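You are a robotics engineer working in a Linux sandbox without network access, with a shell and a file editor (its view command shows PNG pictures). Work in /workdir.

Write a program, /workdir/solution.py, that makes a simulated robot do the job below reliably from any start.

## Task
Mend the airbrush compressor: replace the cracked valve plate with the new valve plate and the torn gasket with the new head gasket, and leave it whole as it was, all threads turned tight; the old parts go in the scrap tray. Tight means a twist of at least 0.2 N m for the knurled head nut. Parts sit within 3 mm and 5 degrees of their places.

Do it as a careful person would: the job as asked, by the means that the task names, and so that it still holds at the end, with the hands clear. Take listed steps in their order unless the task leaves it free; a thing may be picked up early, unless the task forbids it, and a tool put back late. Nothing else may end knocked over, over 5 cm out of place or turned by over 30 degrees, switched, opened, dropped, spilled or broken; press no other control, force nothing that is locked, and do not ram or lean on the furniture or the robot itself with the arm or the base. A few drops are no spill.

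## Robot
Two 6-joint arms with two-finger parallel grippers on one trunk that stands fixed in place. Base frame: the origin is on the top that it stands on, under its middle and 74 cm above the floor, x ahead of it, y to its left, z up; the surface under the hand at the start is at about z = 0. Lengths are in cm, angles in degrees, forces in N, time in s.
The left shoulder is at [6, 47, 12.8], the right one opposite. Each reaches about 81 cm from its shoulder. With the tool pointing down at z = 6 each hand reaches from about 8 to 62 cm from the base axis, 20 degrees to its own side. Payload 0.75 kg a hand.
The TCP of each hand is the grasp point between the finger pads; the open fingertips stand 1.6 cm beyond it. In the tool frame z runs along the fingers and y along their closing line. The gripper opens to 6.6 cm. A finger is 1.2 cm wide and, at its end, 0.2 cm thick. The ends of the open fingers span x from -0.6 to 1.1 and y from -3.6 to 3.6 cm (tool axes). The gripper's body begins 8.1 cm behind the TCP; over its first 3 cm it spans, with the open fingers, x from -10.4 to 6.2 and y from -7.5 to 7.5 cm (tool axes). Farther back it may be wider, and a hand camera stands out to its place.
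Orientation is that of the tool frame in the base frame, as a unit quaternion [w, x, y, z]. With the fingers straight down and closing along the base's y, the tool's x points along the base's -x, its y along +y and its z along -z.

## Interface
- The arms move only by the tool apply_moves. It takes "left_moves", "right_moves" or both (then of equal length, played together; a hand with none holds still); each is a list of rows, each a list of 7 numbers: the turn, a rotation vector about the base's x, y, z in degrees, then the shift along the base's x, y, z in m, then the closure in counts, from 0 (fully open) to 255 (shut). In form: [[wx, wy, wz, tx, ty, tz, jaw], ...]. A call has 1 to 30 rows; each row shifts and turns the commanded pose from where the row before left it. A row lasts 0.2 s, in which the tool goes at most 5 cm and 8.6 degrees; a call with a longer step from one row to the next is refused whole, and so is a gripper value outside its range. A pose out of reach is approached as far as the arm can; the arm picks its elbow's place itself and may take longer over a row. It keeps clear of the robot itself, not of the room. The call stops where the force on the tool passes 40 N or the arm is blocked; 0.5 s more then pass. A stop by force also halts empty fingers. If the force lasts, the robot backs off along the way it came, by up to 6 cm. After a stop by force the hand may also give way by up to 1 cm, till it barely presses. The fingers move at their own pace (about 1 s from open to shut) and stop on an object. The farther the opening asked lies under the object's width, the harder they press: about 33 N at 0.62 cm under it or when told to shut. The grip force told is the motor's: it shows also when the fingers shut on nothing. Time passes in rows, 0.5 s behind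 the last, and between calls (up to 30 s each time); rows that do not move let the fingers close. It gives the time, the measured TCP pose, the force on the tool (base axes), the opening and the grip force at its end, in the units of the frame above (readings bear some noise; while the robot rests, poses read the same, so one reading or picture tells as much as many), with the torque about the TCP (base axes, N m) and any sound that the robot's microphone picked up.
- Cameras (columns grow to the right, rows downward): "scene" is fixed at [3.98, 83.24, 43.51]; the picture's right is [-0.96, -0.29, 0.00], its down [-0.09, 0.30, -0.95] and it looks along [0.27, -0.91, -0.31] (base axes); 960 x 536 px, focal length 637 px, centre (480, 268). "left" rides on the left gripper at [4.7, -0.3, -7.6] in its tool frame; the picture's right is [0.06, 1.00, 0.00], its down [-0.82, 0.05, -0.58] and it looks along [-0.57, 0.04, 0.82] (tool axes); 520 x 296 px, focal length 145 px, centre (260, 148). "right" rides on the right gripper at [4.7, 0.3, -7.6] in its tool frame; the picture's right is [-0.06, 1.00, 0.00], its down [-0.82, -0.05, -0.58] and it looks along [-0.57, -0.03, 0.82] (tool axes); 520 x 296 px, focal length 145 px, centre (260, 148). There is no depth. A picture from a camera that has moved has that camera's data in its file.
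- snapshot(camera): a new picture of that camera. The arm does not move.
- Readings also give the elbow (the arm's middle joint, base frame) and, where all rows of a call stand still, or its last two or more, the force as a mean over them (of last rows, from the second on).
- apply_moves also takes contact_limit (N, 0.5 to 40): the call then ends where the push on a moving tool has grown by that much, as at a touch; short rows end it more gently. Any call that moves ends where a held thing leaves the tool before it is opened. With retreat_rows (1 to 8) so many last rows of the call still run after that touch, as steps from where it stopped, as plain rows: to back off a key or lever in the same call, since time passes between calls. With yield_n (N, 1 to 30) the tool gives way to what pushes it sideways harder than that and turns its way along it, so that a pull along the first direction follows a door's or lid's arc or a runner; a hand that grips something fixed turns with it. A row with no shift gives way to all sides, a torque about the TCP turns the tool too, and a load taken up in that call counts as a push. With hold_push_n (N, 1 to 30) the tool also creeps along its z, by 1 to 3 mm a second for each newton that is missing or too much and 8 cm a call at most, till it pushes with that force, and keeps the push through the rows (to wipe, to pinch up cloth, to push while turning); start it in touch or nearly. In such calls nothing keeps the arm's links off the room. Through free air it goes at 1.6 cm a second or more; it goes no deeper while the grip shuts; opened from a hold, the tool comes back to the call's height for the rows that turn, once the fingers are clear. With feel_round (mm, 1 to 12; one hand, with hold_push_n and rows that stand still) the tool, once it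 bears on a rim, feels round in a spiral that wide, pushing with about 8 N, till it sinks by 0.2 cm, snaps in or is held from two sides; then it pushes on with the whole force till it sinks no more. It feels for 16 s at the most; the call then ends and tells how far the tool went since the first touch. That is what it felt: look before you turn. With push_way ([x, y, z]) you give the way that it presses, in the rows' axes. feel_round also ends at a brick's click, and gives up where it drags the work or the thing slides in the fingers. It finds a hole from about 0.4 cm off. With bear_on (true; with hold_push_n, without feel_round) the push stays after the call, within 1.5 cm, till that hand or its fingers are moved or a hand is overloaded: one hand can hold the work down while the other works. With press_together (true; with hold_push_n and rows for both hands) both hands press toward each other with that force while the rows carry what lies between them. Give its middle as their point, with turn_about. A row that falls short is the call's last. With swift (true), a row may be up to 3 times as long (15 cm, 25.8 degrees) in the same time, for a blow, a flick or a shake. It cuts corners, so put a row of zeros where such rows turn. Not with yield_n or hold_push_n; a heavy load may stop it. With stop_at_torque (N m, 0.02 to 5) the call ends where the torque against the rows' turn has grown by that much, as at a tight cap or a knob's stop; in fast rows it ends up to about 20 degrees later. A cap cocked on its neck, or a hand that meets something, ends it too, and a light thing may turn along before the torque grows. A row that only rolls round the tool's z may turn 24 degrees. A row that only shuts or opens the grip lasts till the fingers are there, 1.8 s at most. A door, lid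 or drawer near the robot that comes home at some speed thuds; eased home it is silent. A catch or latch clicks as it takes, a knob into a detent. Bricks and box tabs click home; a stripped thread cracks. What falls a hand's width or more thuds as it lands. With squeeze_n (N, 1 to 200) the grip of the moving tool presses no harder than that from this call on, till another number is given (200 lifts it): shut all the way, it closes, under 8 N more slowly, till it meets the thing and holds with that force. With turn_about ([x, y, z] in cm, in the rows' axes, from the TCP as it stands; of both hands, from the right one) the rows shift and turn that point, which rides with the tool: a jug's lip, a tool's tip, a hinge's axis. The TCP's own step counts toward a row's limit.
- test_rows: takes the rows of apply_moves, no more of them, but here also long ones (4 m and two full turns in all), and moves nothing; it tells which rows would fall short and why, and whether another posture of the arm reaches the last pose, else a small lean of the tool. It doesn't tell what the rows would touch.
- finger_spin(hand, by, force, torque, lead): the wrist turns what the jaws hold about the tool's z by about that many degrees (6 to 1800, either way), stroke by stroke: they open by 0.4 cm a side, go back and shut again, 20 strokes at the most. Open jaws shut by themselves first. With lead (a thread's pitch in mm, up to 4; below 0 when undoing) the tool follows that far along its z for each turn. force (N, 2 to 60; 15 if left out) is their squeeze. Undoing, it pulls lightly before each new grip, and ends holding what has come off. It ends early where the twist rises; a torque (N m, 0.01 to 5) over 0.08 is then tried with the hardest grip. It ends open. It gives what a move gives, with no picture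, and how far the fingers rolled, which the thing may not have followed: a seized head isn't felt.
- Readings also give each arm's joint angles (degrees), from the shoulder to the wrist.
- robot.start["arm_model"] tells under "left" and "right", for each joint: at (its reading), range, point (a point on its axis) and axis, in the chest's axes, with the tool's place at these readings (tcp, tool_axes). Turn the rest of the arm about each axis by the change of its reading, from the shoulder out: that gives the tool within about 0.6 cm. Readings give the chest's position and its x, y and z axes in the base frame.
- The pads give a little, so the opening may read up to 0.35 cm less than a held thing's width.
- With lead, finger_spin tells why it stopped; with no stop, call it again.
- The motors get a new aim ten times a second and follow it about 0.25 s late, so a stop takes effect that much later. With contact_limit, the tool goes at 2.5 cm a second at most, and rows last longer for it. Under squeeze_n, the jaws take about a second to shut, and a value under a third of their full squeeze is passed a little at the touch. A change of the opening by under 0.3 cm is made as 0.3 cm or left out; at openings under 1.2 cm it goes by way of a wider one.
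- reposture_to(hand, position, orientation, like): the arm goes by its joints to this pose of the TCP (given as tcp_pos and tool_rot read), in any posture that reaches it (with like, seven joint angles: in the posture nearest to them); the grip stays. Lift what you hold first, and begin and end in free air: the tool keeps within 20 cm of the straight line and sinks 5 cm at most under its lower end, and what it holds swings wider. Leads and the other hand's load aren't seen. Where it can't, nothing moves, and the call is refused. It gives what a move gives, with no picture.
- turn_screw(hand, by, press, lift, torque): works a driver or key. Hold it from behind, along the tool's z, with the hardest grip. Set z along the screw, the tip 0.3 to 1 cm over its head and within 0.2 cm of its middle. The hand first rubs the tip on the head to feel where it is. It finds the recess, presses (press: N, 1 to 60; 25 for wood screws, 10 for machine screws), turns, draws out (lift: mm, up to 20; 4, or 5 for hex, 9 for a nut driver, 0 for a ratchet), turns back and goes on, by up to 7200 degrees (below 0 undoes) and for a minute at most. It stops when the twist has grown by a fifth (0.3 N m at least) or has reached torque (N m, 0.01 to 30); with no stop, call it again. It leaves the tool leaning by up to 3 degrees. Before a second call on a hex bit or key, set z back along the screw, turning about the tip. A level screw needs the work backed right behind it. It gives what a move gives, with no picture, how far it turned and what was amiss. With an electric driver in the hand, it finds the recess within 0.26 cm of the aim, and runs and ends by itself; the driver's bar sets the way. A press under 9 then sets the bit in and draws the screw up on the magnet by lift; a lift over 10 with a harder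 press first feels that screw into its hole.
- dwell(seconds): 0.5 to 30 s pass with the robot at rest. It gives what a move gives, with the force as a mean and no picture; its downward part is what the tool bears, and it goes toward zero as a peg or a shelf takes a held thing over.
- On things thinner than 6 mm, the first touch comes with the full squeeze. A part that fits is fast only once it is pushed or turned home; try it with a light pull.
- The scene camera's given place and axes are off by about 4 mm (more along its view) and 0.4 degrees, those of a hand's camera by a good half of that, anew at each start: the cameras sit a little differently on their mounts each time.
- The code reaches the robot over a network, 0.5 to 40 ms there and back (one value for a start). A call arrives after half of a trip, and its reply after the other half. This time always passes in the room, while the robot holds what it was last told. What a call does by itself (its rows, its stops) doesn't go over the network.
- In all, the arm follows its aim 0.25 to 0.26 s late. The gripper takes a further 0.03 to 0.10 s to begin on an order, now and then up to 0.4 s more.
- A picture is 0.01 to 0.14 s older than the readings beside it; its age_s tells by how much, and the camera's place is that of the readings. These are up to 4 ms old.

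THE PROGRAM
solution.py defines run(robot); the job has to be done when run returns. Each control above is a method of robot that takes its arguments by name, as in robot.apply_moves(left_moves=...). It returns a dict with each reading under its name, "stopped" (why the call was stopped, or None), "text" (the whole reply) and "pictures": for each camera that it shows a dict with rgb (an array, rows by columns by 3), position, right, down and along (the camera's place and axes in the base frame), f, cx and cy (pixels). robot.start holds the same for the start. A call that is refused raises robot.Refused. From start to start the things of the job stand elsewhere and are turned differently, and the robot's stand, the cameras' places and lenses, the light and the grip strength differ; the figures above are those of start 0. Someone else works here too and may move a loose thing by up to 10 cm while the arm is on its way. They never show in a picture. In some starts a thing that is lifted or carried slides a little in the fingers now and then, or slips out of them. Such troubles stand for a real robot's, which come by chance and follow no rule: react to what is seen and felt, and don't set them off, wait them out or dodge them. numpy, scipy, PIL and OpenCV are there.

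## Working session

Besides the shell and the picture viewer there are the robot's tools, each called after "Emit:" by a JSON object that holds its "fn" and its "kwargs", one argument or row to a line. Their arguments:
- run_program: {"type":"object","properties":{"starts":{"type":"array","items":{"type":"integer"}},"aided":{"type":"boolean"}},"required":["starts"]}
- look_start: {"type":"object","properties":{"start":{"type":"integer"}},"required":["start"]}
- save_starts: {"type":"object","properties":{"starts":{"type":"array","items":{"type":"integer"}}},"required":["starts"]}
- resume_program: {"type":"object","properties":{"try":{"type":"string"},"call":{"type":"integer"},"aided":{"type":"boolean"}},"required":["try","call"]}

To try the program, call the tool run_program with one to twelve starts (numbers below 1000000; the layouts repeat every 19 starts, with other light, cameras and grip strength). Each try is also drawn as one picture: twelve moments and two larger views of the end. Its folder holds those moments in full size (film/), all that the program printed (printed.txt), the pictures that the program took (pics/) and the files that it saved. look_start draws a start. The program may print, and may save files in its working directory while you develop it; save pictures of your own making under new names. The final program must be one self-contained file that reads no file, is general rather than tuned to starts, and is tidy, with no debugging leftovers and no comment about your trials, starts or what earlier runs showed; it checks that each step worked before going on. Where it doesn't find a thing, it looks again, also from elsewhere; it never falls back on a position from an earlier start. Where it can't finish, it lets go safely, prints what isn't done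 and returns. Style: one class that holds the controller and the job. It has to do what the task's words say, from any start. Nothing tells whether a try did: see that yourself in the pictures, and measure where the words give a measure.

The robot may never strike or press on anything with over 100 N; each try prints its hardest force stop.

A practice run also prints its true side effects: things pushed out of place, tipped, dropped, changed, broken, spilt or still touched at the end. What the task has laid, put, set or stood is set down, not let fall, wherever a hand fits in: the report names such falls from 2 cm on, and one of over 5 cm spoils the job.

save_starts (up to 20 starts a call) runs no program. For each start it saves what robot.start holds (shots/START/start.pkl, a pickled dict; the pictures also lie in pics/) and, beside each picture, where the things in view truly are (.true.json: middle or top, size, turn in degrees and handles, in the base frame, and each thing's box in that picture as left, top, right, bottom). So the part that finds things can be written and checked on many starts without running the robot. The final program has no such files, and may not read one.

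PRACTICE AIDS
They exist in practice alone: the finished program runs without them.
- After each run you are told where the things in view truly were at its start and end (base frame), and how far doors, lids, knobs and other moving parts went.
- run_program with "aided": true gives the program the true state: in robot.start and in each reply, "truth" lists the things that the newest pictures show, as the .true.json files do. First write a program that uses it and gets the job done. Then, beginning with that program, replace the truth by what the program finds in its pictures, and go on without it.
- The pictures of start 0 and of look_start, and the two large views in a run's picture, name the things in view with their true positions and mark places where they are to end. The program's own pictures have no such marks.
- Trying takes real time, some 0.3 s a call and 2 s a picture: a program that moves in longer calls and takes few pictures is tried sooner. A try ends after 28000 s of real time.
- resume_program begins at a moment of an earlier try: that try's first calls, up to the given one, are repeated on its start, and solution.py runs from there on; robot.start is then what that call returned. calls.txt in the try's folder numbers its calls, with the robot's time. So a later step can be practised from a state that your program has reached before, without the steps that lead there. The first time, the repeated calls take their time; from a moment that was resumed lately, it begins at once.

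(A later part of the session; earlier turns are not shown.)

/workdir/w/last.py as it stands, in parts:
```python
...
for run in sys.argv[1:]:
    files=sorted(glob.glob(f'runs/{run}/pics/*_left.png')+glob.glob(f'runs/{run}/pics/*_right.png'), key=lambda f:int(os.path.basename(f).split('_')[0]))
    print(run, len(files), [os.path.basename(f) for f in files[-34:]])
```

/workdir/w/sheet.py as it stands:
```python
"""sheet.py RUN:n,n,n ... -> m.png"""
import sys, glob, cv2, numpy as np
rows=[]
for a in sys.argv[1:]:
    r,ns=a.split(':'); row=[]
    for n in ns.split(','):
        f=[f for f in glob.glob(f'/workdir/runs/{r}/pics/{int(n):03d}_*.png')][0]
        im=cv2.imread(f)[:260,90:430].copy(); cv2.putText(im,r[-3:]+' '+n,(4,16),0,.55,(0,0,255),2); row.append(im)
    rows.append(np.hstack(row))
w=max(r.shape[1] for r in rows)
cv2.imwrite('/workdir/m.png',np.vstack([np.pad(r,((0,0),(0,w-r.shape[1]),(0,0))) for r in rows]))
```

View /workdir/m.png

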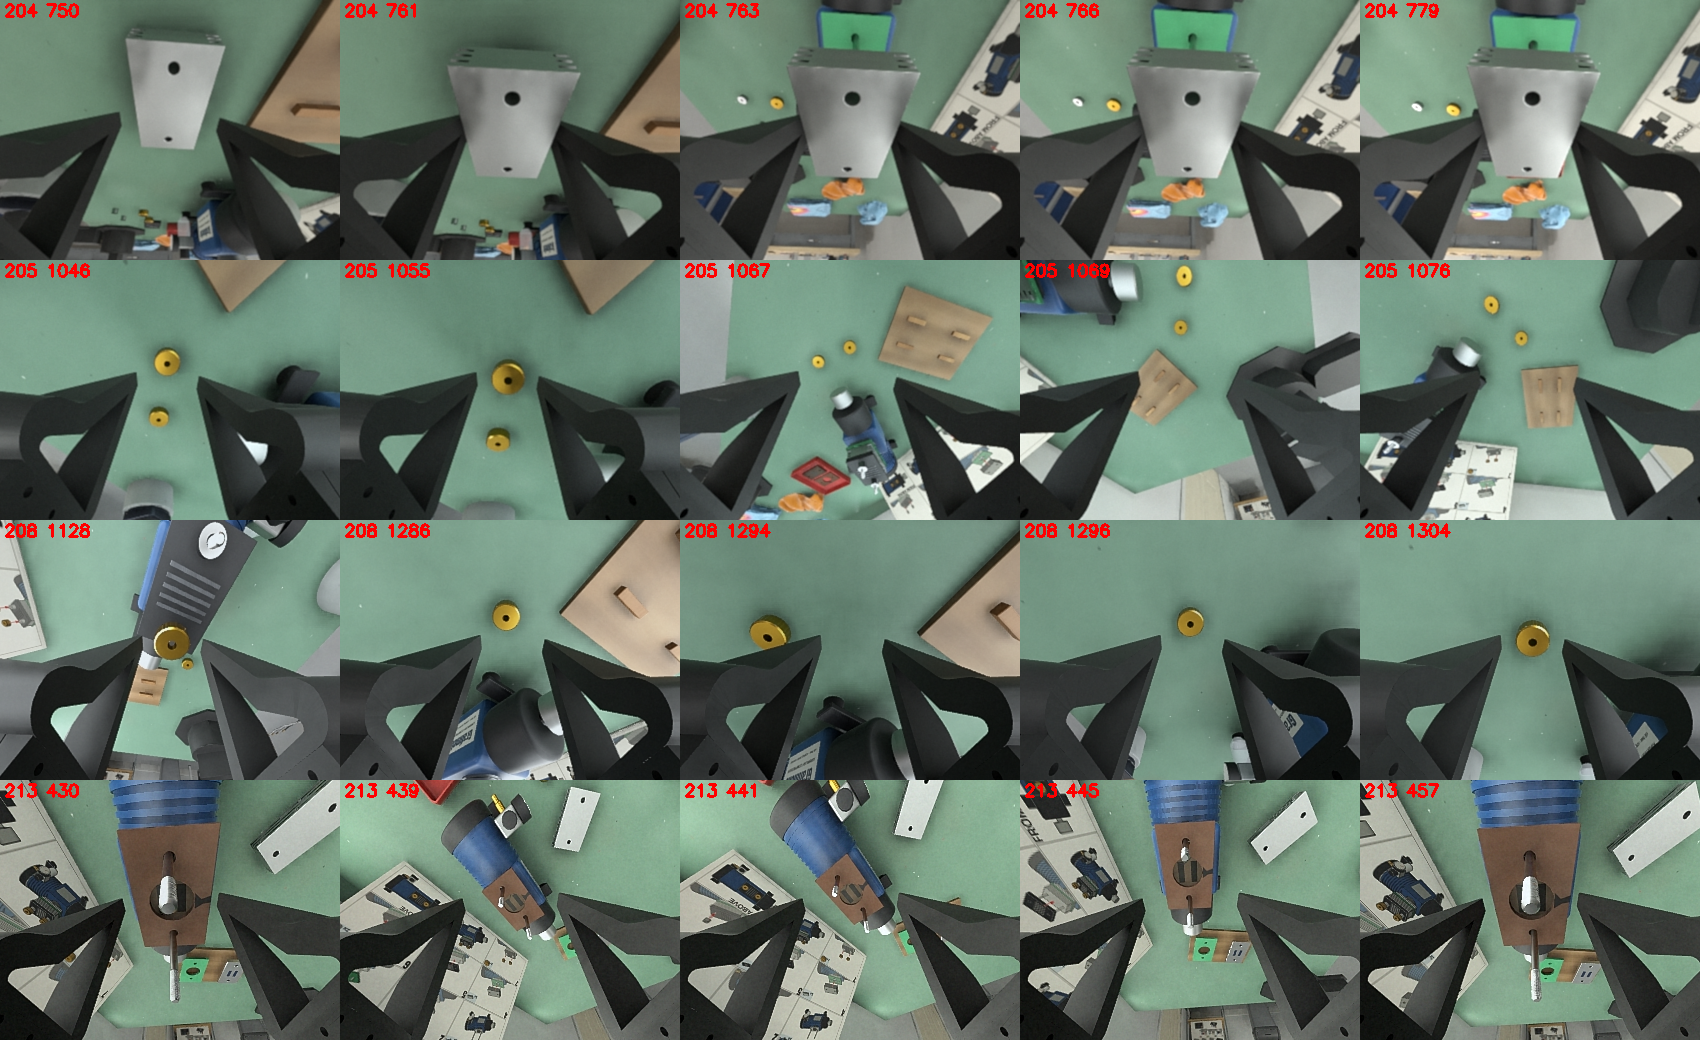

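Emit:
{"fn": "run_program", "kwargs": {
  "starts": [211,212,214,215,216,217,218,222,224,228,232,241]
}}

```text
start 211: the program ran to its end; ended at 1694 s after 1496 calls; force stops 0; side effects: none; picture: runs/040_start211/film.png
truly, at the start (base frame, cm): airbrush compressor middle [24.9, 0.2, 9.5], turned -126.0 degrees; valve plate middle [28.2, 25.5, 2.0], turned -84.0 degrees; head gasket middle [37.7, 26.4, 1.9], turned -84.0 degrees; cylinder head middle [26.2, -0.7, 14.2], turned -126.0 degrees; head cover middle [26.2, -0.7, 15.9], turned -126.0 degrees; spacer sleeve middle [28.0, 1.8, 16.9], turned -126.0 degrees; spacer sleeve middle [24.4, -3.2, 16.9], turned -126.0 degrees; knurled head nut middle [28.0, 1.8, 18.1], turned -126.0 degrees; knurled head nut middle [24.4, -3.2, 18.1], turned -126.0 degrees; cracked valve plate middle [26.2, -0.7, 12.2], turned -126.0 degrees; torn gasket middle [26.2, -0.7, 12.8], turned -126.0 degrees; scrap tray inside top [30.9, -28.4, 0.4], turned -78.0 degrees; scrap tray middle [30.9, -28.4, 1.3], turned -78.0 degrees; spares board middle [32.9, 26.0, 0.8], turned -84.0 degrees; compressor leaflet middle [61.1, -2.1, 13.3], turned -92.0 degrees
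truly, at the end (base frame, cm): airbrush compressor middle [24.9, 0.1, 9.5], turned -126.0 degrees; valve plate middle [26.2, -0.7, 12.2], turned -125.0 degrees; head gasket middle [26.1, -0.8, 12.8], turned -126.0 degrees; cylinder head middle [26.1, -0.8, 14.2], turned -126.0 degrees; head cover middle [26.1, -0.8, 15.9], turned -126.0 degrees; spacer sleeve middle [28.0, 1.8, 16.9], turned -132.0 degrees; spacer sleeve middle [24.3, -3.3, 16.9], turned 136.0 degrees; knurled head nut middle [27.9, 1.8, 18.1], turned 126.0 degrees; knurled head nut middle [24.3, -3.3, 18.1], turned -22.0 degrees; cracked valve plate middle [33.9, -28.0, 0.8], turned -77.0 degrees; torn gasket middle [27.7, -29.5, 0.7], turned -78.0 degrees; scrap tray inside top [30.9, -28.5, 0.4], turned -78.0 degrees; polishing cloth middle [33.8, -52.4, 1.7], its own corners [[34.7, -53.3, 0.1], [39.2, -43.8, 0.1], [36.4, -45.2, 3.4], [26.4, -65.6, 0.1]], 26% lying open; scrap tray middle [30.9, -28.5, 1.3], turned -78.0 degrees; spares board middle [32.6, 26.1, 0.8], turned -84.0 degrees
Done: look round.
Done: take the first nut off.
Done: take the second nut off.
Done: take the first sleeve off.
Done: take the second sleeve off.
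Done: take the head cover off.
Done: take the cylinder head off.
Done: scrap the torn gasket.
Done: scrap the cracked plate.
Done: fit the valve plate.
Done: fit the head gasket.
Done: fit the cylinder head.
Done: fit the head cover.
Done: fit the first sleeve.
Done: fit the second sleeve.
Once more: the first nut has slipped out of the fingers.
Once more: the first nut has been left to topple.
The first nut bears a twist of 0.35 N m.
Done: screw the first nut tight.
The second nut bears a twist of 0.35 N m.
Done: screw the second nut tight.

start 212: the program ran to its end; ended at 1522 s after 1336 calls; force stops 0; side effects: none; picture: runs/040_start212/film.png
truly, at the start (base frame, cm): airbrush compressor middle [26.2, 1.9, 9.5], turned -78.0 degrees; valve plate middle [22.2, 25.9, 2.0], turned -86.0 degrees; head gasket middle [31.8, 26.5, 1.9], turned -86.0 degrees; cylinder head middle [27.7, 2.2, 14.2], turned -78.0 degrees; head cover middle [27.7, 2.2, 15.9], turned -78.0 degrees; spacer sleeve middle [27.1, 5.3, 16.9], turned -78.0 degrees; spacer sleeve middle [28.4, -0.8, 16.9], turned -78.0 degrees; knurled head nut middle [27.1, 5.3, 18.1], turned -78.0 degrees; knurled head nut middle [28.4, -0.8, 18.1], turned -78.0 degrees; cracked valve plate middle [27.7, 2.2, 12.2], turned -78.0 degrees; torn gasket middle [27.7, 2.2, 12.8], turned -78.0 degrees; scrap tray inside top [25.5, -28.1, 0.4], turned -82.0 degrees; polishing cloth middle [28.8, -52.4, 1.7], its own corners [[29.6, -53.3, 0.1], [34.1, -43.9, 0.1], [31.4, -45.2, 3.4], [21.4, -65.6, 0.1]], 26% lying open; spares board middle [27.0, 26.2, 0.8], turned -86.0 degrees; scrap tray middle [25.5, -28.1, 1.3], turned -82.0 degrees; compressor leaflet middle [56.7, -2.3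, 13.3], turned -94.0 degrees
truly, at the end (base frame, cm): airbrush compressor middle [26.2, 1.9, 9.5], turned -78.0 degrees; valve plate middle [27.7, 2.3, 12.2], turned -78.0 degrees; head gasket middle [27.7, 2.2, 12.8], turned -79.0 degrees; cylinder head middle [27.6, 2.3, 14.2], turned -78.0 degrees; head cover middle [27.6, 2.3, 15.9], turned -78.0 degrees; spacer sleeve middle [27.0, 5.3, 16.9], turned -87.0 degrees; spacer sleeve middle [28.4, -0.8, 16.9], turned -99.0 degrees; knurled head nut middle [27.1, 5.3, 18.1], turned -132.0 degrees; knurled head nut middle [28.4, -0.8, 18.1], turned -13.0 degrees; cracked valve plate middle [21.9, -28.6, 0.8], turned 98.0 degrees; torn gasket middle [28.5, -27.8, 0.7], turned 97.0 degrees; scrap tray inside top [25.2, -28.2, 0.4], turned -82.0 degrees; polishing cloth middle [28.8, -52.4, 1.7], its own corners [[29.6, -53.3, 0.1], [34.1, -43.9, 0.1], [31.4, -45.2, 3.4], [21.4, -65.6, 0.1]], 26% lying open; scrap tray middle [25.2, -28.2, 1.3], turned -82.0 degrees; spares board middle [26.7, 26.4, 0.8], turned -86.0 degrees
Done: look round.
Done: take the first nut off.
Done: take the second nut off.
Done: take the first sleeve off.
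Done: take the second sleeve off.
Done: take the head cover off.
Done: take the cylinder head off.
Done: scrap the torn gasket.
Once more: the cracked plate has slipped out of the fingers.
Done: scrap the cracked plate.
Done: fit the valve plate.
Done: fit the head gasket.
Done: fit the cylinder head.
Done: fit the head cover.
Done: fit the first sleeve.
Done: fit the second sleeve.
The first nut bears a twist of 0.34 N m.
Done: screw the first nut tight.
The second nut bears a twist of 0.35 N m.
Done: screw the second nut tight.

start 214: the program ran to its end; ended at 1493 s after 1319 calls; force stops 0; side effects: none; picture: runs/040_start214/film.png
truly, at the start (base frame, cm): airbrush compressor middle [30.3, 2.8, 9.5], turned -125.0 degrees; valve plate middle [29.4, 27.1, 2.0], turned -85.0 degrees; head gasket middle [38.9, 27.9, 1.9], turned -85.0 degrees; cylinder head middle [31.5, 1.9, 14.2], turned -125.0 degrees; head cover middle [31.5, 1.9, 15.9], turned -125.0 degrees; spacer sleeve middle [33.3, 4.4, 16.9], turned -125.0 degrees; spacer sleeve middle [29.7, -0.6, 16.9], turned -125.0 degrees; knurled head nut middle [33.3, 4.4, 18.1], turned -125.0 degrees; knurled head nut middle [29.7, -0.6, 18.1], turned -125.0 degrees; cracked valve plate middle [31.5, 1.9, 12.2], turned -125.0 degrees; torn gasket middle [31.5, 1.9, 12.8], turned -125.0 degrees; scrap tray inside top [34.9, -29.4, 0.4], turned -101.0 degrees; spares board middle [34.1, 27.5, 0.8], turned -85.0 degrees; scrap tray middle [34.9, -29.4, 1.3], turned -101.0 degrees; compressor leaflet middle [62.0, 1.7, 13.3], turned -90.0 degrees
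truly, at the end (base frame, cm): airbrush compressor middle [30.3, 2.8, 9.5], turned -125.0 degrees; valve plate middle [31.5, 2.0, 12.2], turned -125.0 degrees; head gasket middle [31.5, 2.0, 12.8], turned -125.0 degrees; cylinder head middle [31.5, 2.0, 14.2], turned -126.0 degrees; head cover middle [31.5, 2.0, 15.9], turned -126.0 degrees; spacer sleeve middle [33.3, 4.5, 16.9], turned -126.0 degrees; spacer sleeve middle [29.7, -0.7, 16.9], turned -50.0 degrees; knurled head nut middle [33.3, 4.4, 18.1], turned 75.0 degrees; knurled head nut middle [29.7, -0.6, 18.1], turned 150.0 degrees; cracked valve plate middle [38.2, -30.4, 0.8], turned -101.0 degrees; torn gasket middle [31.1, -28.8, 0.7], turned -102.0 degrees; scrap tray inside top [34.8, -29.5, 0.4], turned -102.0 degrees; polishing cloth middle [33.8, -52.4, 1.7], its own corners [[34.6, -53.3, 0.1], [39.1, -43.9, 0.1], [36.4, -45.2, 3.4], [26.4, -65.6, 0.1]], 26% lying open; scrap tray middle [34.8, -29.5, 1.3], turned -102.0 degrees; spares board middle [33.9, 27.6, 0.8], turned -85.0 degrees
Done: look round.
Done: take the first nut off.
Done: take the second nut off.
Done: take the first sleeve off.
Done: take the second sleeve off.
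Done: take the head cover off.
Done: take the cylinder head off.
Done: scrap the torn gasket.
Done: scrap the cracked plate.
Done: fit the valve plate.
Done: fit the head gasket.
Done: fit the cylinder head.
Done: fit the head cover.
Done: fit the first sleeve.
Done: fit the second sleeve.
Once more: the first nut has moved.
The first nut bears a twist of 0.38 N m.
Done: screw the first nut tight.
The second nut bears a twist of 0.35 N m.
Done: screw the second nut tight.

start 215: the program ran to its end; ended at 1823 s after 1641 calls; force stops 1, the hardest at 41 N; side effects: none; picture: runs/040_start215/film.png
truly, at the start (base frame, cm): airbrush compressor middle [28.6, -2.9, 9.5], turned -78.0 degrees; valve plate middle [24.0, 23.1, 2.0], turned -91.0 degrees; head gasket middle [33.6, 22.9, 1.9], turned -91.0 degrees; cylinder head middle [30.1, -2.6, 14.2], turned -78.0 degrees; head cover middle [30.1, -2.6, 15.9], turned -78.0 degrees; knurled head nut middle [29.5, 0.4, 18.1], turned -78.0 degrees; knurled head nut middle [30.7, -5.7, 18.1], turned -78.0 degrees; cracked valve plate middle [30.1, -2.6, 12.2], turned -78.0 degrees; torn gasket middle [30.1, -2.6, 12.8], turned -78.0 degrees; scrap tray inside top [28.4, -33.1, 0.4], turned -81.0 degrees; scrap tray middle [28.4, -33.1, 1.3], turned -81.0 degrees; spares board middle [28.8, 23.0, 0.8], turned -91.0 degrees; compressor leaflet middle [57.6, -4.5, 13.3], turned -91.0 degrees
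truly, at the end (base frame, cm): airbrush compressor middle [28.6, -2.9, 9.5], turned -78.0 degrees; valve plate middle [30.1, -2.5, 12.2], turned -77.0 degrees; head gasket middle [30.1, -2.5, 12.8], turned -77.0 degrees; cylinder head middle [30.1, -2.6, 14.2], turned -77.0 degrees; head cover middle [30.1, -2.7, 15.9], turned -77.0 degrees; spacer sleeve middle [30.8, -5.7, 16.9], turned -98.0 degrees; knurled head nut middle [29.4, 0.4, 18.1], turned 149.0 degrees; knurled head nut middle [30.7, -5.6, 18.1], turned -49.0 degrees; cracked valve plate middle [24.7, -33.6, 0.8], turned 99.0 degrees; torn gasket middle [31.2, -33.0, 0.7], turned 99.0 degrees; scrap tray inside top [28.4, -33.1, 0.4], turned -81.0 degrees; scrap tray middle [28.4, -33.1, 1.3], turned -81.0 degrees; polishing cloth middle [28.8, -57.4, 1.7], its own corners [[29.7, -58.3, 0.1], [34.2, -48.8, 0.1], [31.4, -50.2, 3.4], [21.4, -70.6, 0.1]], 26% lying open; spares board middle [28.8, 23.3, 0.8], turned -90.0 degrees
Done: look round.
Done: take the first nut off.
Done: take the second nut off.
Done: take the first sleeve off.
Done: take the second sleeve off.
Done: take the head cover off.
Done: take the cylinder head off.
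Once more: the torn gasket has slipped out of the fingers.
Done: scrap the torn gasket.
Done: scrap the cracked plate.
Once more: the valve plate has slipped out of the fingers.
Once more: the valve plate sticks on the studs.
Done: fit the valve plate.
Done: fit the head gasket.
Done: fit the cylinder head.
Done: fit the head cover.
Done: fit the first sleeve.
Done: fit the second sleeve.
The first nut bears a twist of 0.37 N m.
Done: screw the first nut tight.
The second nut bears a twist of 0.39 N m.
Done: screw the second nut tight.

start 216: the program ran to its end; ended at 1680 s after 1478 calls; force stops 0; side effects: none; picture: runs/040_start216/film.png
truly, at the start (base frame, cm): airbrush compressor middle [29.6, 7.9, 9.5], turned -133.0 degrees; valve plate middle [27.8, 36.3, 2.0], turned -91.0 degrees; head gasket middle [37.4, 36.2, 1.9], turned -91.0 degrees; cylinder head middle [30.7, 6.9, 14.2], turned -133.0 degrees; head cover middle [30.7, 6.9, 15.9], turned -133.0 degrees; spacer sleeve middle [32.8, 9.2, 16.9], turned -133.0 degrees; spacer sleeve middle [28.6, 4.6, 16.9], turned -133.0 degrees; knurled head nut middle [32.8, 9.2, 18.1], turned -133.0 degrees; knurled head nut middle [28.6, 4.6, 18.1], turned -133.0 degrees; cracked valve plate middle [30.7, 6.9, 12.2], turned -133.0 degrees; torn gasket middle [30.7, 6.9, 12.8], turned -133.0 degrees; scrap tray inside top [31.4, -17.5, 0.4], turned -85.0 degrees; polishing cloth middle [33.8, -42.4, 1.7], its own corners [[34.6, -43.3, 0.1], [39.1, -33.9, 0.1], [36.4, -35.2, 3.4], [26.4, -55.6, 0.1]], 26% lying open; spares board middle [32.6, 36.3, 0.8], turned -91.0 degrees; folded t-shirt middle [14.1, -70.3, 3.1], turned -89.0 degrees; compressor leaflet middle [60.9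, 11.1, 13.3], turned -89.0 degrees
truly, at the end (base frame, cm): airbrush compressor middle [29.6, 7.9, 9.5], turned -133.0 degrees; valve plate middle [30.7, 7.0, 12.2], turned -132.0 degrees; head gasket middle [30.6, 6.9, 12.8], turned -133.0 degrees; cylinder head middle [30.6, 6.9, 14.2], turned -133.0 degrees; head cover middle [30.7, 7.0, 15.9], turned -133.0 degrees; spacer sleeve middle [32.8, 9.2, 16.9], turned -180.0 degrees; spacer sleeve middle [28.6, 4.7, 16.9], turned -130.0 degrees; knurled head nut middle [32.8, 9.2, 18.1], turned -161.0 degrees; knurled head nut middle [28.6, 4.6, 18.1], turned 138.0 degrees; cracked valve plate middle [34.3, -17.7, 0.8], turned -85.0 degrees; torn gasket middle [27.9, -18.2, 0.7], turned -85.0 degrees; scrap tray inside top [31.2, -17.6, 0.4], turned -85.0 degrees; polishing cloth middle [33.8, -42.4, 1.7], its own corners [[34.6, -43.3, 0.1], [39.1, -33.9, 0.1], [36.4, -35.2, 3.4], [26.4, -55.6, 0.1]], 26% lying open; spares board middle [32.3, 36.3, 0.8], turned -91.0 degrees; scrap tray middle [31.2, -17.6, 1.3], turned -85.0 degrees; folded t-shirt middle [14.1, -70.3, 3.1], turned -89.0 degrees
Done: look round.
Done: take the first nut off.
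Done: take the second nut off.
Done: take the first sleeve off.
Done: take the second sleeve off.
Done: take the head cover off.
Done: take the cylinder head off.
Done: scrap the torn gasket.
Done: scrap the cracked plate.
Done: fit the valve plate.
Done: fit the head gasket.
Done: fit the cylinder head.
Done: fit the head cover.
Done: fit the first sleeve.
Done: fit the second sleeve.
The first nut bears a twist of 0.35 N m.
Done: screw the first nut tight.
The second nut bears a twist of 0.34 N m.
Done: screw the second nut tight.

start 217: the program ran to its end; ended at 1520 s after 1336 calls; force stops 0; side effects: none; picture: runs/040_start217/film.png
truly, at the start (base frame, cm): airbrush compressor middle [22.9, 0.8, 9.5], turned -111.0 degrees; valve plate middle [27.8, 28.4, 2.0], turned -101.0 degrees; head gasket middle [37.2, 26.6, 1.9], turned -101.0 degrees; cylinder head middle [24.3, 0.3, 14.2], turned -111.0 degrees; head cover middle [24.3, 0.3, 15.9], turned -111.0 degrees; spacer sleeve middle [25.4, 3.2, 16.9], turned -111.0 degrees; spacer sleeve middle [23.2, -2.6, 16.9], turned -111.0 degrees; knurled head nut middle [25.4, 3.2, 18.1], turned -111.0 degrees; knurled head nut middle [23.2, -2.6, 18.1], turned -111.0 degrees; cracked valve plate middle [24.3, 0.3, 12.2], turned -111.0 degrees; torn gasket middle [24.3, 0.3, 12.8], turned -111.0 degrees; scrap tray inside top [34.8, -29.7, 0.4], turned -83.0 degrees; scrap tray middle [34.8, -29.7, 1.3], turned -83.0 degrees; spares board middle [32.5, 27.5, 0.8], turned -101.0 degrees
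truly, at the end (base frame, cm): airbrush compressor middle [22.9, 0.8, 9.5], turned -111.0 degrees; valve plate middle [24.3, 0.4, 12.2], turned -112.0 degrees; head gasket middle [24.3, 0.4, 12.8], turned -111.0 degrees; cylinder head middle [24.3, 0.4, 14.2], turned -111.0 degrees; head cover middle [24.4, 0.4, 15.9], turned -111.0 degrees; spacer sleeve middle [25.4, 3.1, 16.9], turned -177.0 degrees; spacer sleeve middle [23.2, -2.7, 16.9], turned -120.0 degrees; knurled head nut middle [25.4, 3.2, 18.1], turned -157.0 degrees; knurled head nut middle [23.2, -2.6, 18.1], turned -5.0 degrees; cracked valve plate middle [37.5, -29.5, 0.8], turned -83.0 degrees; torn gasket middle [31.0, -30.2, 0.7], turned -83.0 degrees; scrap tray inside top [34.1, -29.8, 0.4], turned -83.0 degrees; polishing cloth middle [33.8, -52.4, 1.7], its own corners [[34.7, -53.3, 0.1], [39.2, -43.8, 0.1], [36.4, -45.2, 3.4], [26.4, -65.6, 0.1]], 26% lying open; scrap tray middle [34.1, -29.8, 1.3], turned -83.0 degrees; spares board middle [32.2, 27.7, 0.8], turned -101.0 degrees
Done: look round.
Done: take the first nut off.
Done: take the second nut off.
Done: take the first sleeve off.
Done: take the second sleeve off.
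Done: take the head cover off.
Done: take the cylinder head off.
Done: scrap the torn gasket.
Done: scrap the cracked plate.
Done: fit the valve plate.
Done: fit the head gasket.
Done: fit the cylinder head.
Done: fit the head cover.
Done: fit the first sleeve.
Done: fit the second sleeve.
The first nut bears a twist of 0.37 N m.
Done: screw the first nut tight.
The second nut bears a twist of 0.34 N m.
Done: screw the second nut tight.

start 218: the program ran to its end; ended at 1584 s after 1389 calls; force stops 0; side effects: none; picture: runs/040_start218/film.png
truly, at the start (base frame, cm): airbrush compressor middle [26.3, 4.9, 9.5], turned -63.0 degrees; valve plate middle [29.1, 30.1, 2.0], turned -91.0 degrees; head gasket middle [38.7, 29.9, 1.9], turned -91.0 degrees; cylinder head middle [27.7, 5.6, 14.2], turned -63.0 degrees; head cover middle [27.7, 5.6, 15.9], turned -63.0 degrees; spacer sleeve middle [26.3, 8.4, 16.9], turned -63.0 degrees; spacer sleeve middle [29.1, 2.9, 16.9], turned -63.0 degrees; knurled head nut middle [26.3, 8.4, 18.1], turned -63.0 degrees; knurled head nut middle [29.1, 2.9, 18.1], turned -63.0 degrees; cracked valve plate middle [27.7, 5.6, 12.2], turned -63.0 degrees; torn gasket middle [27.7, 5.6, 12.8], turned -63.0 degrees; scrap tray inside top [33.8, -24.6, 0.4], turned -79.0 degrees; polishing cloth middle [33.8, -47.4, 1.7], its own corners [[34.6, -48.3, 0.1], [39.1, -38.9, 0.1], [36.4, -40.2, 3.4], [26.4, -60.6, 0.1]], 26% lying open; spares board middle [33.9, 30.0, 0.8], turned -91.0 degrees; scrap tray middle [33.8, -24.6, 1.3], turned -79.0 degrees; folded t-shirt middle [14.1, -75.3, 3.1], turned -89.0 degrees
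truly, at the end (base frame, cm): airbrush compressor middle [26.3, 4.9, 9.5], turned -63.0 degrees; valve plate middle [27.6, 5.7, 12.2], turned -62.0 degrees; head gasket middle [27.6, 5.7, 12.8], turned -62.0 degrees; cylinder head middle [27.6, 5.6, 14.2], turned -62.0 degrees; head cover middle [27.6, 5.6, 15.9], turned -63.0 degrees; spacer sleeve middle [26.2, 8.4, 16.9], turned -63.0 degrees; spacer sleeve middle [29.1, 2.9, 16.9], turned -62.0 degrees; knurled head nut middle [26.3, 8.4, 18.1], turned 95.0 degrees; knurled head nut middle [29.1, 2.9, 18.1], turned 135.0 degrees; cracked valve plate middle [29.7, -25.6, 0.8], turned 100.0 degrees; torn gasket middle [36.2, -24.5, 0.7], turned 100.0 degrees; scrap tray inside top [33.2, -24.7, 0.4], turned -79.0 degrees; polishing cloth middle [33.8, -47.4, 1.7], its own corners [[34.6, -48.3, 0.1], [39.1, -38.9, 0.1], [36.4, -40.2, 3.4], [26.4, -60.6, 0.1]], 26% lying open; spares board middle [33.8, 30.0, 0.8], turned -91.0 degrees; scrap tray middle [33.2, -24.7, 1.3], turned -79.0 degrees; folded t-shirt middle [14.1, -75.3, 3.1], turned -89.0 degrees
Done: look round.
Done: take the first nut off.
Done: take the second nut off.
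Done: take the first sleeve off.
Done: take the second sleeve off.
Done: take the head cover off.
Done: take the cylinder head off.
Done: scrap the torn gasket.
Done: scrap the cracked plate.
Done: fit the valve plate.
Done: fit the head gasket.
Done: fit the cylinder head.
Once more: the head cover has moved.
Once more: the head cover has moved.
Done: fit the head cover.
Done: fit the first sleeve.
Done: fit the second sleeve.
The first nut bears a twist of 0.34 N m.
Done: screw the first nut tight.
The second nut bears a twist of 0.35 N m.
Done: screw the second nut tight.

start 222: the program ran to its end; ended at 1622 s after 1427 calls; force stops 0; side effects: none; picture: runs/040_start222/film.png
truly, at the start (base frame, cm): airbrush compressor middle [36.9, -4.4, 9.5], turned -96.0 degrees; valve plate middle [27.8, 20.6, 2.0], turned -98.0 degrees; head gasket middle [37.3, 19.2, 1.9], turned -98.0 degrees; cylinder head middle [38.4, -4.6, 14.2], turned -96.0 degrees; head cover middle [38.4, -4.6, 15.9], turned -96.0 degrees; spacer sleeve middle [38.7, -1.5, 16.9], turned -96.0 degrees; spacer sleeve middle [38.1, -7.7, 16.9], turned -96.0 degrees; knurled head nut middle [38.7, -1.5, 18.1], turned -96.0 degrees; knurled head nut middle [38.1, -7.7, 18.1], turned -96.0 degrees; cracked valve plate middle [38.4, -4.6, 12.2], turned -96.0 degrees; torn gasket middle [38.4, -4.6, 12.8], turned -96.0 degrees; scrap tray inside top [34.1, -32.4, 0.4], turned -104.0 degrees; scrap tray middle [34.1, -32.4, 1.3], turned -104.0 degrees; compressor leaflet middle [60.6, -6.6, 13.3], turned -94.0 degrees; spares board middle [32.5, 19.9, 0.8], turned -98.0 degrees
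truly, at the end (base frame, cm): airbrush compressor middle [36.9, -4.5, 9.5], turned -96.0 degrees; valve plate middle [38.3, -4.7, 12.2], turned -95.0 degrees; head gasket middle [38.3, -4.7, 12.8], turned -96.0 degrees; cylinder head middle [38.3, -4.7, 14.2], turned -95.0 degrees; head cover middle [38.3, -4.7, 15.9], turned -96.0 degrees; spacer sleeve middle [38.6, -1.6, 16.9], turned -104.0 degrees; spacer sleeve middle [38.0, -7.7, 16.9], turned -62.0 degrees; knurled head nut middle [38.7, -1.5, 18.1], turned -96.0 degrees; knurled head nut middle [38.1, -7.7, 18.1], turned -10.0 degrees; cracked valve plate middle [30.7, -31.2, 0.8], turned 76.0 degrees; torn gasket middle [36.8, -33.1, 0.7], turned 75.0 degrees; scrap tray inside top [33.8, -32.3, 0.4], turned -104.0 degrees; polishing cloth middle [33.8, -57.4, 1.7], its own corners [[34.7, -58.3, 0.1], [39.2, -48.8, 0.1], [36.4, -50.2, 3.4], [26.4, -70.6, 0.1]], 26% lying open; scrap tray middle [33.8, -32.3, 1.3], turned -104.0 degrees; spares board middle [32.4, 20.1, 0.8], turned -98.0 degrees
Done: look round.
Done: take the first nut off.
Done: take the second nut off.
Done: take the first sleeve off.
Done: take the second sleeve off.
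Done: take the head cover off.
Done: take the cylinder head off.
Done: scrap the torn gasket.
Done: scrap the cracked plate.
Once more: the valve plate has moved.
Done: fit the valve plate.
Done: fit the head gasket.
Done: fit the cylinder head.
Done: fit the head cover.
Done: fit the first sleeve.
Done: fit the second sleeve.
The first nut bears a twist of 0.33 N m.
Done: screw the first nut tight.
The second nut bears a twist of 0.39 N m.
Done: screw the second nut tight.

start 224: the program ran to its end; ended at 1568 s after 1405 calls; force stops 0; side effects: none; picture: runs/040_start224/film.png
truly, at the start (base frame, cm): airbrush compressor middle [30.3, 6.1, 9.5], turned -34.0 degrees; valve plate middle [27.2, 31.2, 2.0], turned -76.0 degrees; head gasket middle [36.5, 33.5, 1.9], turned -76.0 degrees; cylinder head middle [31.1, 7.4, 14.2], turned -34.0 degrees; head cover middle [31.1, 7.4, 15.9], turned -34.0 degrees; spacer sleeve middle [28.5, 9.1, 16.9], turned -34.0 degrees; spacer sleeve middle [33.7, 5.6, 16.9], turned -34.0 degrees; knurled head nut middle [28.5, 9.1, 18.1], turned -34.0 degrees; knurled head nut middle [33.7, 5.6, 18.1], turned -34.0 degrees; cracked valve plate middle [31.1, 7.4, 12.2], turned -34.0 degrees; torn gasket middle [31.1, 7.4, 12.8], turned -34.0 degrees; scrap tray inside top [31.8, -24.3, 0.4], turned -110.0 degrees; polishing cloth middle [33.8, -47.4, 1.7], its own corners [[34.6, -48.3, 0.1], [39.1, -38.9, 0.1], [36.4, -40.2, 3.4], [26.4, -60.6, 0.1]], 26% lying open; spares board middle [31.8, 32.4, 0.8], turned -76.0 degrees; scrap tray middle [31.8, -24.3, 1.3], turned -110.0 degrees; folded t-shirt middle [14.1, -75.3, 3.1], turned -89.0 degrees
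truly, at the end (base frame, cm): airbrush compressor middle [30.3, 6.1, 9.5], turned -34.0 degrees; valve plate middle [31.1, 7.5, 12.2], turned -33.0 degrees; head gasket middle [31.1, 7.5, 12.8], turned -34.0 degrees; cylinder head middle [31.1, 7.5, 14.2], turned -33.0 degrees; head cover middle [31.1, 7.3, 15.9], turned -34.0 degrees; spacer sleeve middle [28.5, 9.1, 16.9], turned 50.0 degrees; spacer sleeve middle [33.6, 5.7, 16.9], turned -36.0 degrees; knurled head nut middle [28.5, 9.1, 18.1], turned 169.0 degrees; knurled head nut middle [33.7, 5.7, 18.1], turned -133.0 degrees; cracked valve plate middle [28.0, -23.4, 0.8], turned 70.0 degrees; torn gasket middle [34.3, -25.2, 0.7], turned 70.0 degrees; scrap tray inside top [31.5, -24.2, 0.4], turned -110.0 degrees; polishing cloth middle [33.8, -47.4, 1.7], its own corners [[34.6, -48.3, 0.1], [39.1, -38.9, 0.1], [36.4, -40.2, 3.4], [26.4, -60.6, 0.1]], 26% lying open; spares board middle [31.5, 32.5, 0.8], turned -76.0 degrees; scrap tray middle [31.5, -24.2, 1.3], turned -110.0 degrees; folded t-shirt middle [14.1, -75.3, 3.1], turned -89.0 degrees
Done: look round.
Done: take the first nut off.
Done: take the second nut off.
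Done: take the first sleeve off.
Done: take the second sleeve off.
Done: take the head cover off.
Done: take the cylinder head off.
Done: scrap the torn gasket.
Done: scrap the cracked plate.
Done: fit the valve plate.
Done: fit the head gasket.
Done: fit the cylinder head.
Done: fit the head cover.
Done: fit the first sleeve.
Done: fit the second sleeve.
The first nut bears a twist of 0.35 N m.
Done: screw the first nut tight.
The second nut bears a twist of 0.38 N m.
Done: screw the second nut tight.

start 228: the program ran to its end; ended at 2165 s after 1903 calls; force stops 0; side effects: none; picture: runs/040_start228/film.png
truly, at the start (base frame, cm): airbrush compressor middle [27.9, 3.1, 9.5], turned -106.0 degrees; valve plate middle [28.7, 27.9, 2.0], turned -94.0 degrees; head gasket middle [38.3, 27.3, 1.9], turned -94.0 degrees; cylinder head middle [29.3, 2.7, 14.2], turned -106.0 degrees; head cover middle [29.3, 2.7, 15.9], turned -106.0 degrees; spacer sleeve middle [30.2, 5.6, 16.9], turned -106.0 degrees; spacer sleeve middle [28.5, -0.3, 16.9], turned -106.0 degrees; knurled head nut middle [30.2, 5.6, 18.1], turned -106.0 degrees; knurled head nut middle [28.5, -0.3, 18.1], turned -106.0 degrees; cracked valve plate middle [29.3, 2.7, 12.2], turned -106.0 degrees; torn gasket middle [29.3, 2.7, 12.8], turned -106.0 degrees; scrap tray inside top [35.2, -29.5, 0.4], turned -111.0 degrees; polishing cloth middle [33.8, -52.4, 1.7], its own corners [[34.6, -53.3, 0.1], [39.1, -43.9, 0.1], [36.4, -45.2, 3.4], [26.4, -65.6, 0.1]], 26% lying open; scrap tray middle [35.2, -29.5, 1.3], turned -111.0 degrees; spares board middle [33.5, 27.6, 0.8], turned -94.0 degrees
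truly, at the end (base frame, cm): airbrush compressor middle [27.9, 3.1, 9.5], turned -106.0 degrees; valve plate middle [29.3, 2.8, 12.2], turned -107.0 degrees; head gasket middle [29.3, 2.8, 12.8], turned -106.0 degrees; cylinder head middle [29.3, 2.8, 14.2], turned -107.0 degrees; head cover middle [29.3, 2.7, 15.9], turned -106.0 degrees; spacer sleeve middle [30.2, 5.6, 16.9], turned -107.0 degrees; spacer sleeve middle [28.4, -0.2, 16.9], turned 142.0 degrees; knurled head nut middle [30.2, 5.6, 18.1], turned 106.0 degrees; knurled head nut middle [28.5, -0.3, 18.1], turned -167.0 degrees; cracked valve plate middle [31.3, -28.0, 0.8], turned 69.0 degrees; torn gasket middle [37.5, -30.2, 0.7], turned 69.0 degrees; scrap tray inside top [34.5, -29.3, 0.4], turned -111.0 degrees; polishing cloth middle [33.8, -52.4, 1.7], its own corners [[34.6, -53.3, 0.1], [39.1, -43.9, 0.1], [36.4, -45.2, 3.4], [26.4, -65.6, 0.1]], 26% lying open; scrap tray middle [34.5, -29.3, 1.3], turned -111.0 degrees; spares board middle [33.2, 27.8, 0.8], turned -94.0 degrees
Done: look round.
Done: take the first nut off.
Done: take the second nut off.
Done: take the first sleeve off.
Done: take the second sleeve off.
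Done: take the head cover off.
Done: take the cylinder head off.
Done: scrap the torn gasket.
Done: scrap the cracked plate.
Done: fit the valve plate.
Done: fit the head gasket.
Done: fit the cylinder head.
Done: fit the head cover.
Done: fit the first sleeve.
Done: fit the second sleeve.
The first nut bears a twist of 0.39 N m.
Done: screw the first nut tight.
Once more: the second nut has slipped out of the fingers.
Once more: the second nut does not get tight this way up.
Once more: the second nut has been left to topple.
Once more: the second nut has been left to topple.
The second nut bears a twist of 0.35 N m.
Done: screw the second nut tight.

start 232: the program ran to its end; ended at 1533 s after 1365 calls; force stops 0; side effects: none; picture: runs/040_start232/film.png
truly, at the start (base frame, cm): airbrush compressor middle [37.6, -6.1, 9.5], turned -96.0 degrees; valve plate middle [28.2, 21.4, 2.0], turned -103.0 degrees; head gasket middle [37.5, 19.3, 1.9], turned -103.0 degrees; cylinder head middle [39.1, -6.3, 14.2], turned -96.0 degrees; head cover middle [39.1, -6.3, 15.9], turned -96.0 degrees; knurled head nut middle [39.4, -3.2, 18.1], turned -96.0 degrees; knurled head nut middle [38.7, -9.4, 18.1], turned -96.0 degrees; cracked valve plate middle [39.1, -6.3, 12.2], turned -96.0 degrees; torn gasket middle [39.1, -6.3, 12.8], turned -96.0 degrees; scrap tray inside top [29.7, -32.2, 0.4], turned -94.0 degrees; scrap tray middle [29.7, -32.2, 1.3], turned -94.0 degrees; spares board middle [32.9, 20.4, 0.8], turned -103.0 degrees
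truly, at the end (base frame, cm): airbrush compressor middle [37.5, -6.1, 9.5], turned -96.0 degrees; valve plate middle [38.9, -6.4, 12.2], turned -96.0 degrees; head gasket middle [38.9, -6.4, 12.8], turned -96.0 degrees; cylinder head middle [39.0, -6.4, 14.2], turned -96.0 degrees; head cover middle [38.9, -6.4, 15.9], turned -96.0 degrees; spacer sleeve middle [39.3, -3.2, 16.9], turned -105.0 degrees; knurled head nut middle [39.3, -3.2, 18.1], turned -111.0 degrees; knurled head nut middle [38.7, -9.4, 18.1], turned -116.0 degrees; cracked valve plate middle [26.0, -32.0, 0.8], turned 87.0 degrees; torn gasket middle [32.9, -32.7, 0.7], turned 86.0 degrees; scrap tray inside top [29.8, -32.1, 0.4], turned -94.0 degrees; polishing cloth middle [33.8, -57.4, 1.7], its own corners [[34.7, -58.3, 0.1], [39.2, -48.8, 0.1], [36.4, -50.2, 3.4], [26.4, -70.6, 0.1]], 26% lying open; scrap tray middle [29.8, -32.1, 1.3], turned -94.0 degrees; spares board middle [32.7, 20.5, 0.8], turned -102.0 degrees
Done: look round.
Done: take the first nut off.
Done: take the second nut off.
Done: take the first sleeve off.
Done: take the second sleeve off.
Done: take the head cover off.
Done: take the cylinder head off.
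Done: scrap the torn gasket.
Done: scrap the cracked plate.
Done: fit the valve plate.
Done: fit the head gasket.
Done: fit the cylinder head.
Done: fit the head cover.
Done: fit the first sleeve.
Done: fit the second sleeve.
The first nut bears a twist of 0.34 N m.
Done: screw the first nut tight.
The second nut bears a twist of 0.35 N m.
Done: screw the second nut tight.

start 241: the program ran to its end; ended at 1597 s after 1378 calls; force stops 0; side effects: none; picture: runs/040_start241/film.png
truly, at the start (base frame, cm): airbrush compressor middle [36.9, -4.4, 9.5], turned -96.0 degrees; valve plate middle [27.8, 20.6, 2.0], turned -98.0 degrees; head gasket middle [37.3, 19.2, 1.9], turned -98.0 degrees; cylinder head middle [38.4, -4.6, 14.2], turned -96.0 degrees; head cover middle [38.4, -4.6, 15.9], turned -96.0 degrees; knurled head nut middle [38.7, -1.5, 18.1], turned -96.0 degrees; knurled head nut middle [38.1, -7.7, 18.1], turned -96.0 degrees; cracked valve plate middle [38.4, -4.6, 12.2], turned -96.0 degrees; torn gasket middle [38.4, -4.6, 12.8], turned -96.0 degrees; scrap tray inside top [34.1, -32.4, 0.4], turned -104.0 degrees; scrap tray middle [34.1, -32.4, 1.3], turned -104.0 degrees; spares board middle [32.5, 19.9, 0.8], turned -98.0 degrees; compressor leaflet middle [60.6, -6.6, 13.3], turned -94.0 degrees
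truly, at the end (base frame, cm): airbrush compressor middle [36.8, -4.5, 9.5], turned -95.0 degrees; valve plate middle [38.4, -4.7, 12.2], turned -96.0 degrees; head gasket middle [38.3, -4.7, 12.8], turned -96.0 degrees; cylinder head middle [38.3, -4.7, 14.2], turned -96.0 degrees; head cover middle [38.4, -4.7, 15.9], turned -96.0 degrees; spacer sleeve middle [38.6, -1.6, 16.9], turned -107.0 degrees; spacer sleeve middle [38.0, -7.6, 16.9], turned -100.0 degrees; knurled head nut middle [38.6, -1.5, 18.1], turned -92.0 degrees; knurled head nut middle [38.0, -7.7, 18.1], turned -95.0 degrees; cracked valve plate middle [30.8, -31.8, 0.8], turned 75.0 degrees; torn gasket middle [37.5, -33.4, 0.7], turned 75.0 degrees; scrap tray inside top [34.5, -32.5, 0.4], turned -105.0 degrees; polishing cloth middle [33.8, -57.4, 1.7], its own corners [[34.7, -58.3, 0.1], [39.2, -48.8, 0.1], [36.4, -50.2, 3.4], [26.4, -70.6, 0.1]], 26% lying open; scrap tray middle [34.5, -32.5, 1.3], turned -105.0 degrees; spares board middle [32.4, 20.0, 0.8], turned -98.0 degrees
Done: look round.
Done: take the first nut off.
Done: take the second nut off.
Done: take the first sleeve off.
Done: take the second sleeve off.
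Done: take the head cover off.
Done: take the cylinder head off.
Done: scrap the torn gasket.
Done: scrap the cracked plate.
Done: fit the valve plate.
Done: fit the head gasket.
Done: fit the cylinder head.
Done: fit the head cover.
Done: fit the first sleeve.
Done: fit the second sleeve.
The first nut bears a twist of 0.34 N m.
Done: screw the first nut tight.
The second nut bears a twist of 0.37 N m.
Done: screw the second nut tight.
```

```bash
cd /workdir; for s in 211 215 228 232; do echo $s; ls runs/040_start$s/pics/*.png | xargs -n1 basename | sed 's/_left.png/L/;s/_right.png/R/' | sort -n | awk -v s=$s '(s==215 && $1+0>400) || ($1+0>880)' | tr '\n' ' '; echo; done; grep -v "apply_moves$\|snapshot$\|reposture_to$" runs/040_start215/calls.txt | head
```

```text
211
890R 894L 902L 912L 914L 919L 922L 943L 947R 955R 965R 967R 972R 975R 1002R 1006L 1014L 1023L 1028L 1030L 1033L 1035L 1037L 1039L 1041L 1048L 1060L 1062L 1081L 1083L 1086L 1088L 1090L 1092L 1094L 1102L 1113L 1116L 1121L 1123L 1144L 1146L 1150L 1308L 1313R 1321R 1333R 1335R 1340R 1343R 1365R 1367R 1373R 1558R 
215
402R 422R 424R 426R 439R 452R 454R 456R 458R 470R 491R 495R 510R 512R 514R 516R 530R 549R 551R 565R 567R 571L 576L 588L 593L 595L 598L 600L 602L 604L 606L 614L 627L 629L 640L 642L 649L 661L 663L 668L 670L 688L 692L 696L 699L 716L 732L 751L 753L 760L 772L 774L 779L 781L 790L 814L 816L 824L 834L 836L 841L 843L 852L 878L 882R 888R 902R 904R 908R 910R 925R 929R 934R 937R 951R 955R 962R 967R 988R 1014R 1016R 1025R 1035R 1037R 1043R 1045R 1056R 1075R 1079L 1088L 1098L 1100L 1105L 1107L 1134L 1138R 1147R 1157R 1159R 1164R 1166R 1195R 1199L 1206L 1220L 1222L 1225L 1228L 1252L 1254L 1260L 1437L 1442R 1450R 1461R 1463R 1470R 1473R 1489R 1491R 1499R 1705R 
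228
883R 885R 910R 915L 923L 935L 937L 942L 945L 964L 966L 971L 1131L 1135R 1143R 1155R 1159R 1161R 1165R 1167R 1169R 1171R 1173R 1181R 1192R 1194R 1199R 1201R 1222R 1225R 1229R 1599R 1605R 1617R 1619R 1635R 1637R 1643R 1657R 1659R 1675R 1677R 1680R 1682R 1684R 1686R 1688R 1694R 1705R 1709R 1729R 1731R 1734R 1736R 1738R 1740R 1742R 1749R 1760R 1762R 1765R 1768R 1790R 1792R 1797R 1972R 
232
889R 891R 899R 909R 911R 916R 918R 940R 943R 951R 962R 964R 970R 973R 996R 998R 1007R 1019R 1021R 1026R 1027R 1049R 1051R 1057R 1215R 1220R 1228R 1238R 1240R 1246R 1248R 1266R 1268R 1274R 1426R 
```

View /workdir/runs/040_start215/film.png

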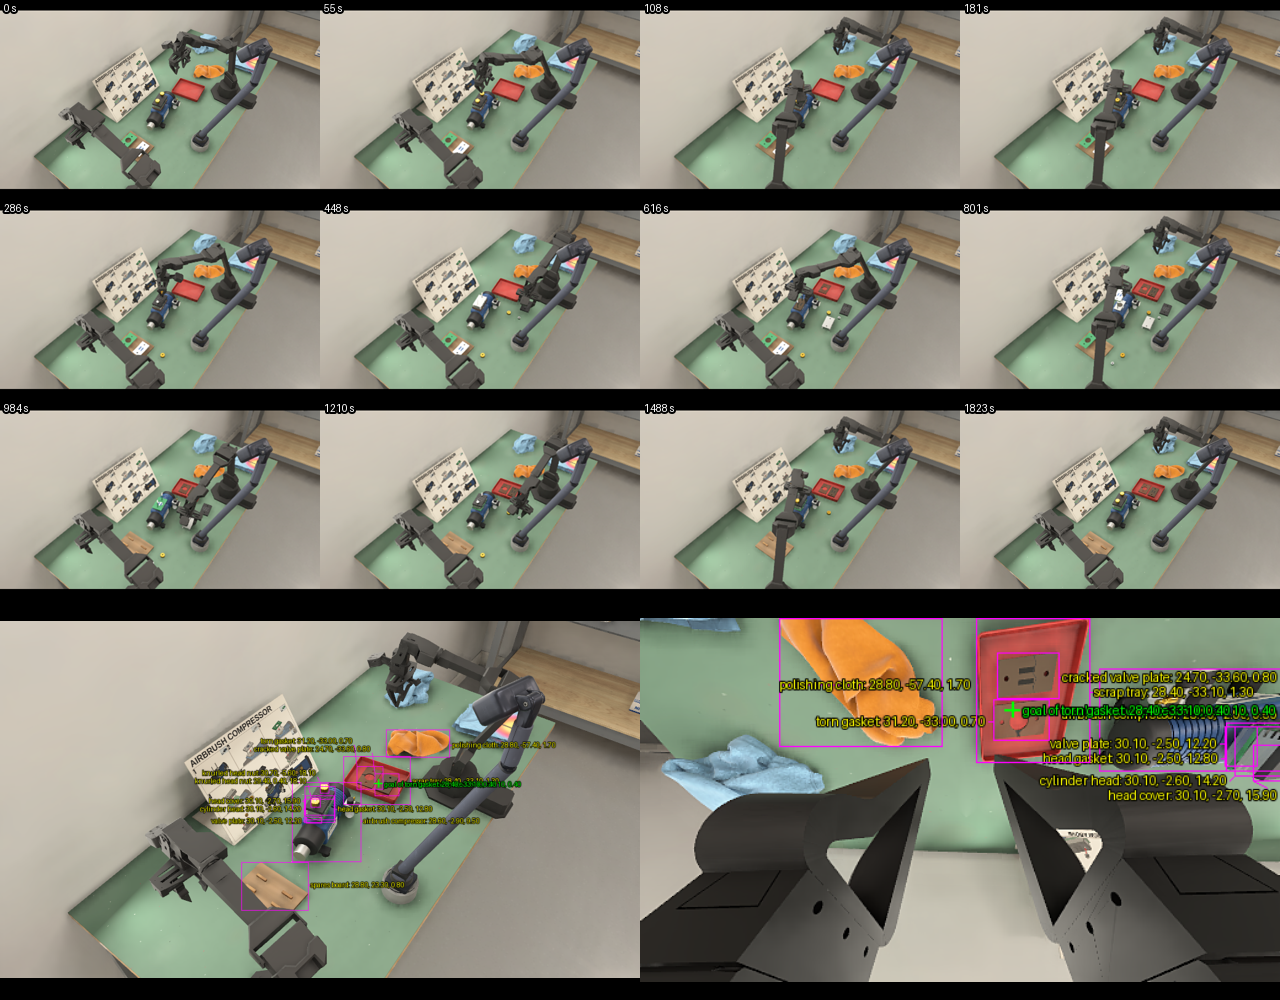

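```bash
cd /workdir; python3 w/sheet.py 040_start215:593,699,814,1134,1195 040_start232:940,996,1266,1426 040_start211:1030,1041,1094,1144,1558 040_start228:1161,1173,1222,1790,1972
```

```text
(no output)
```

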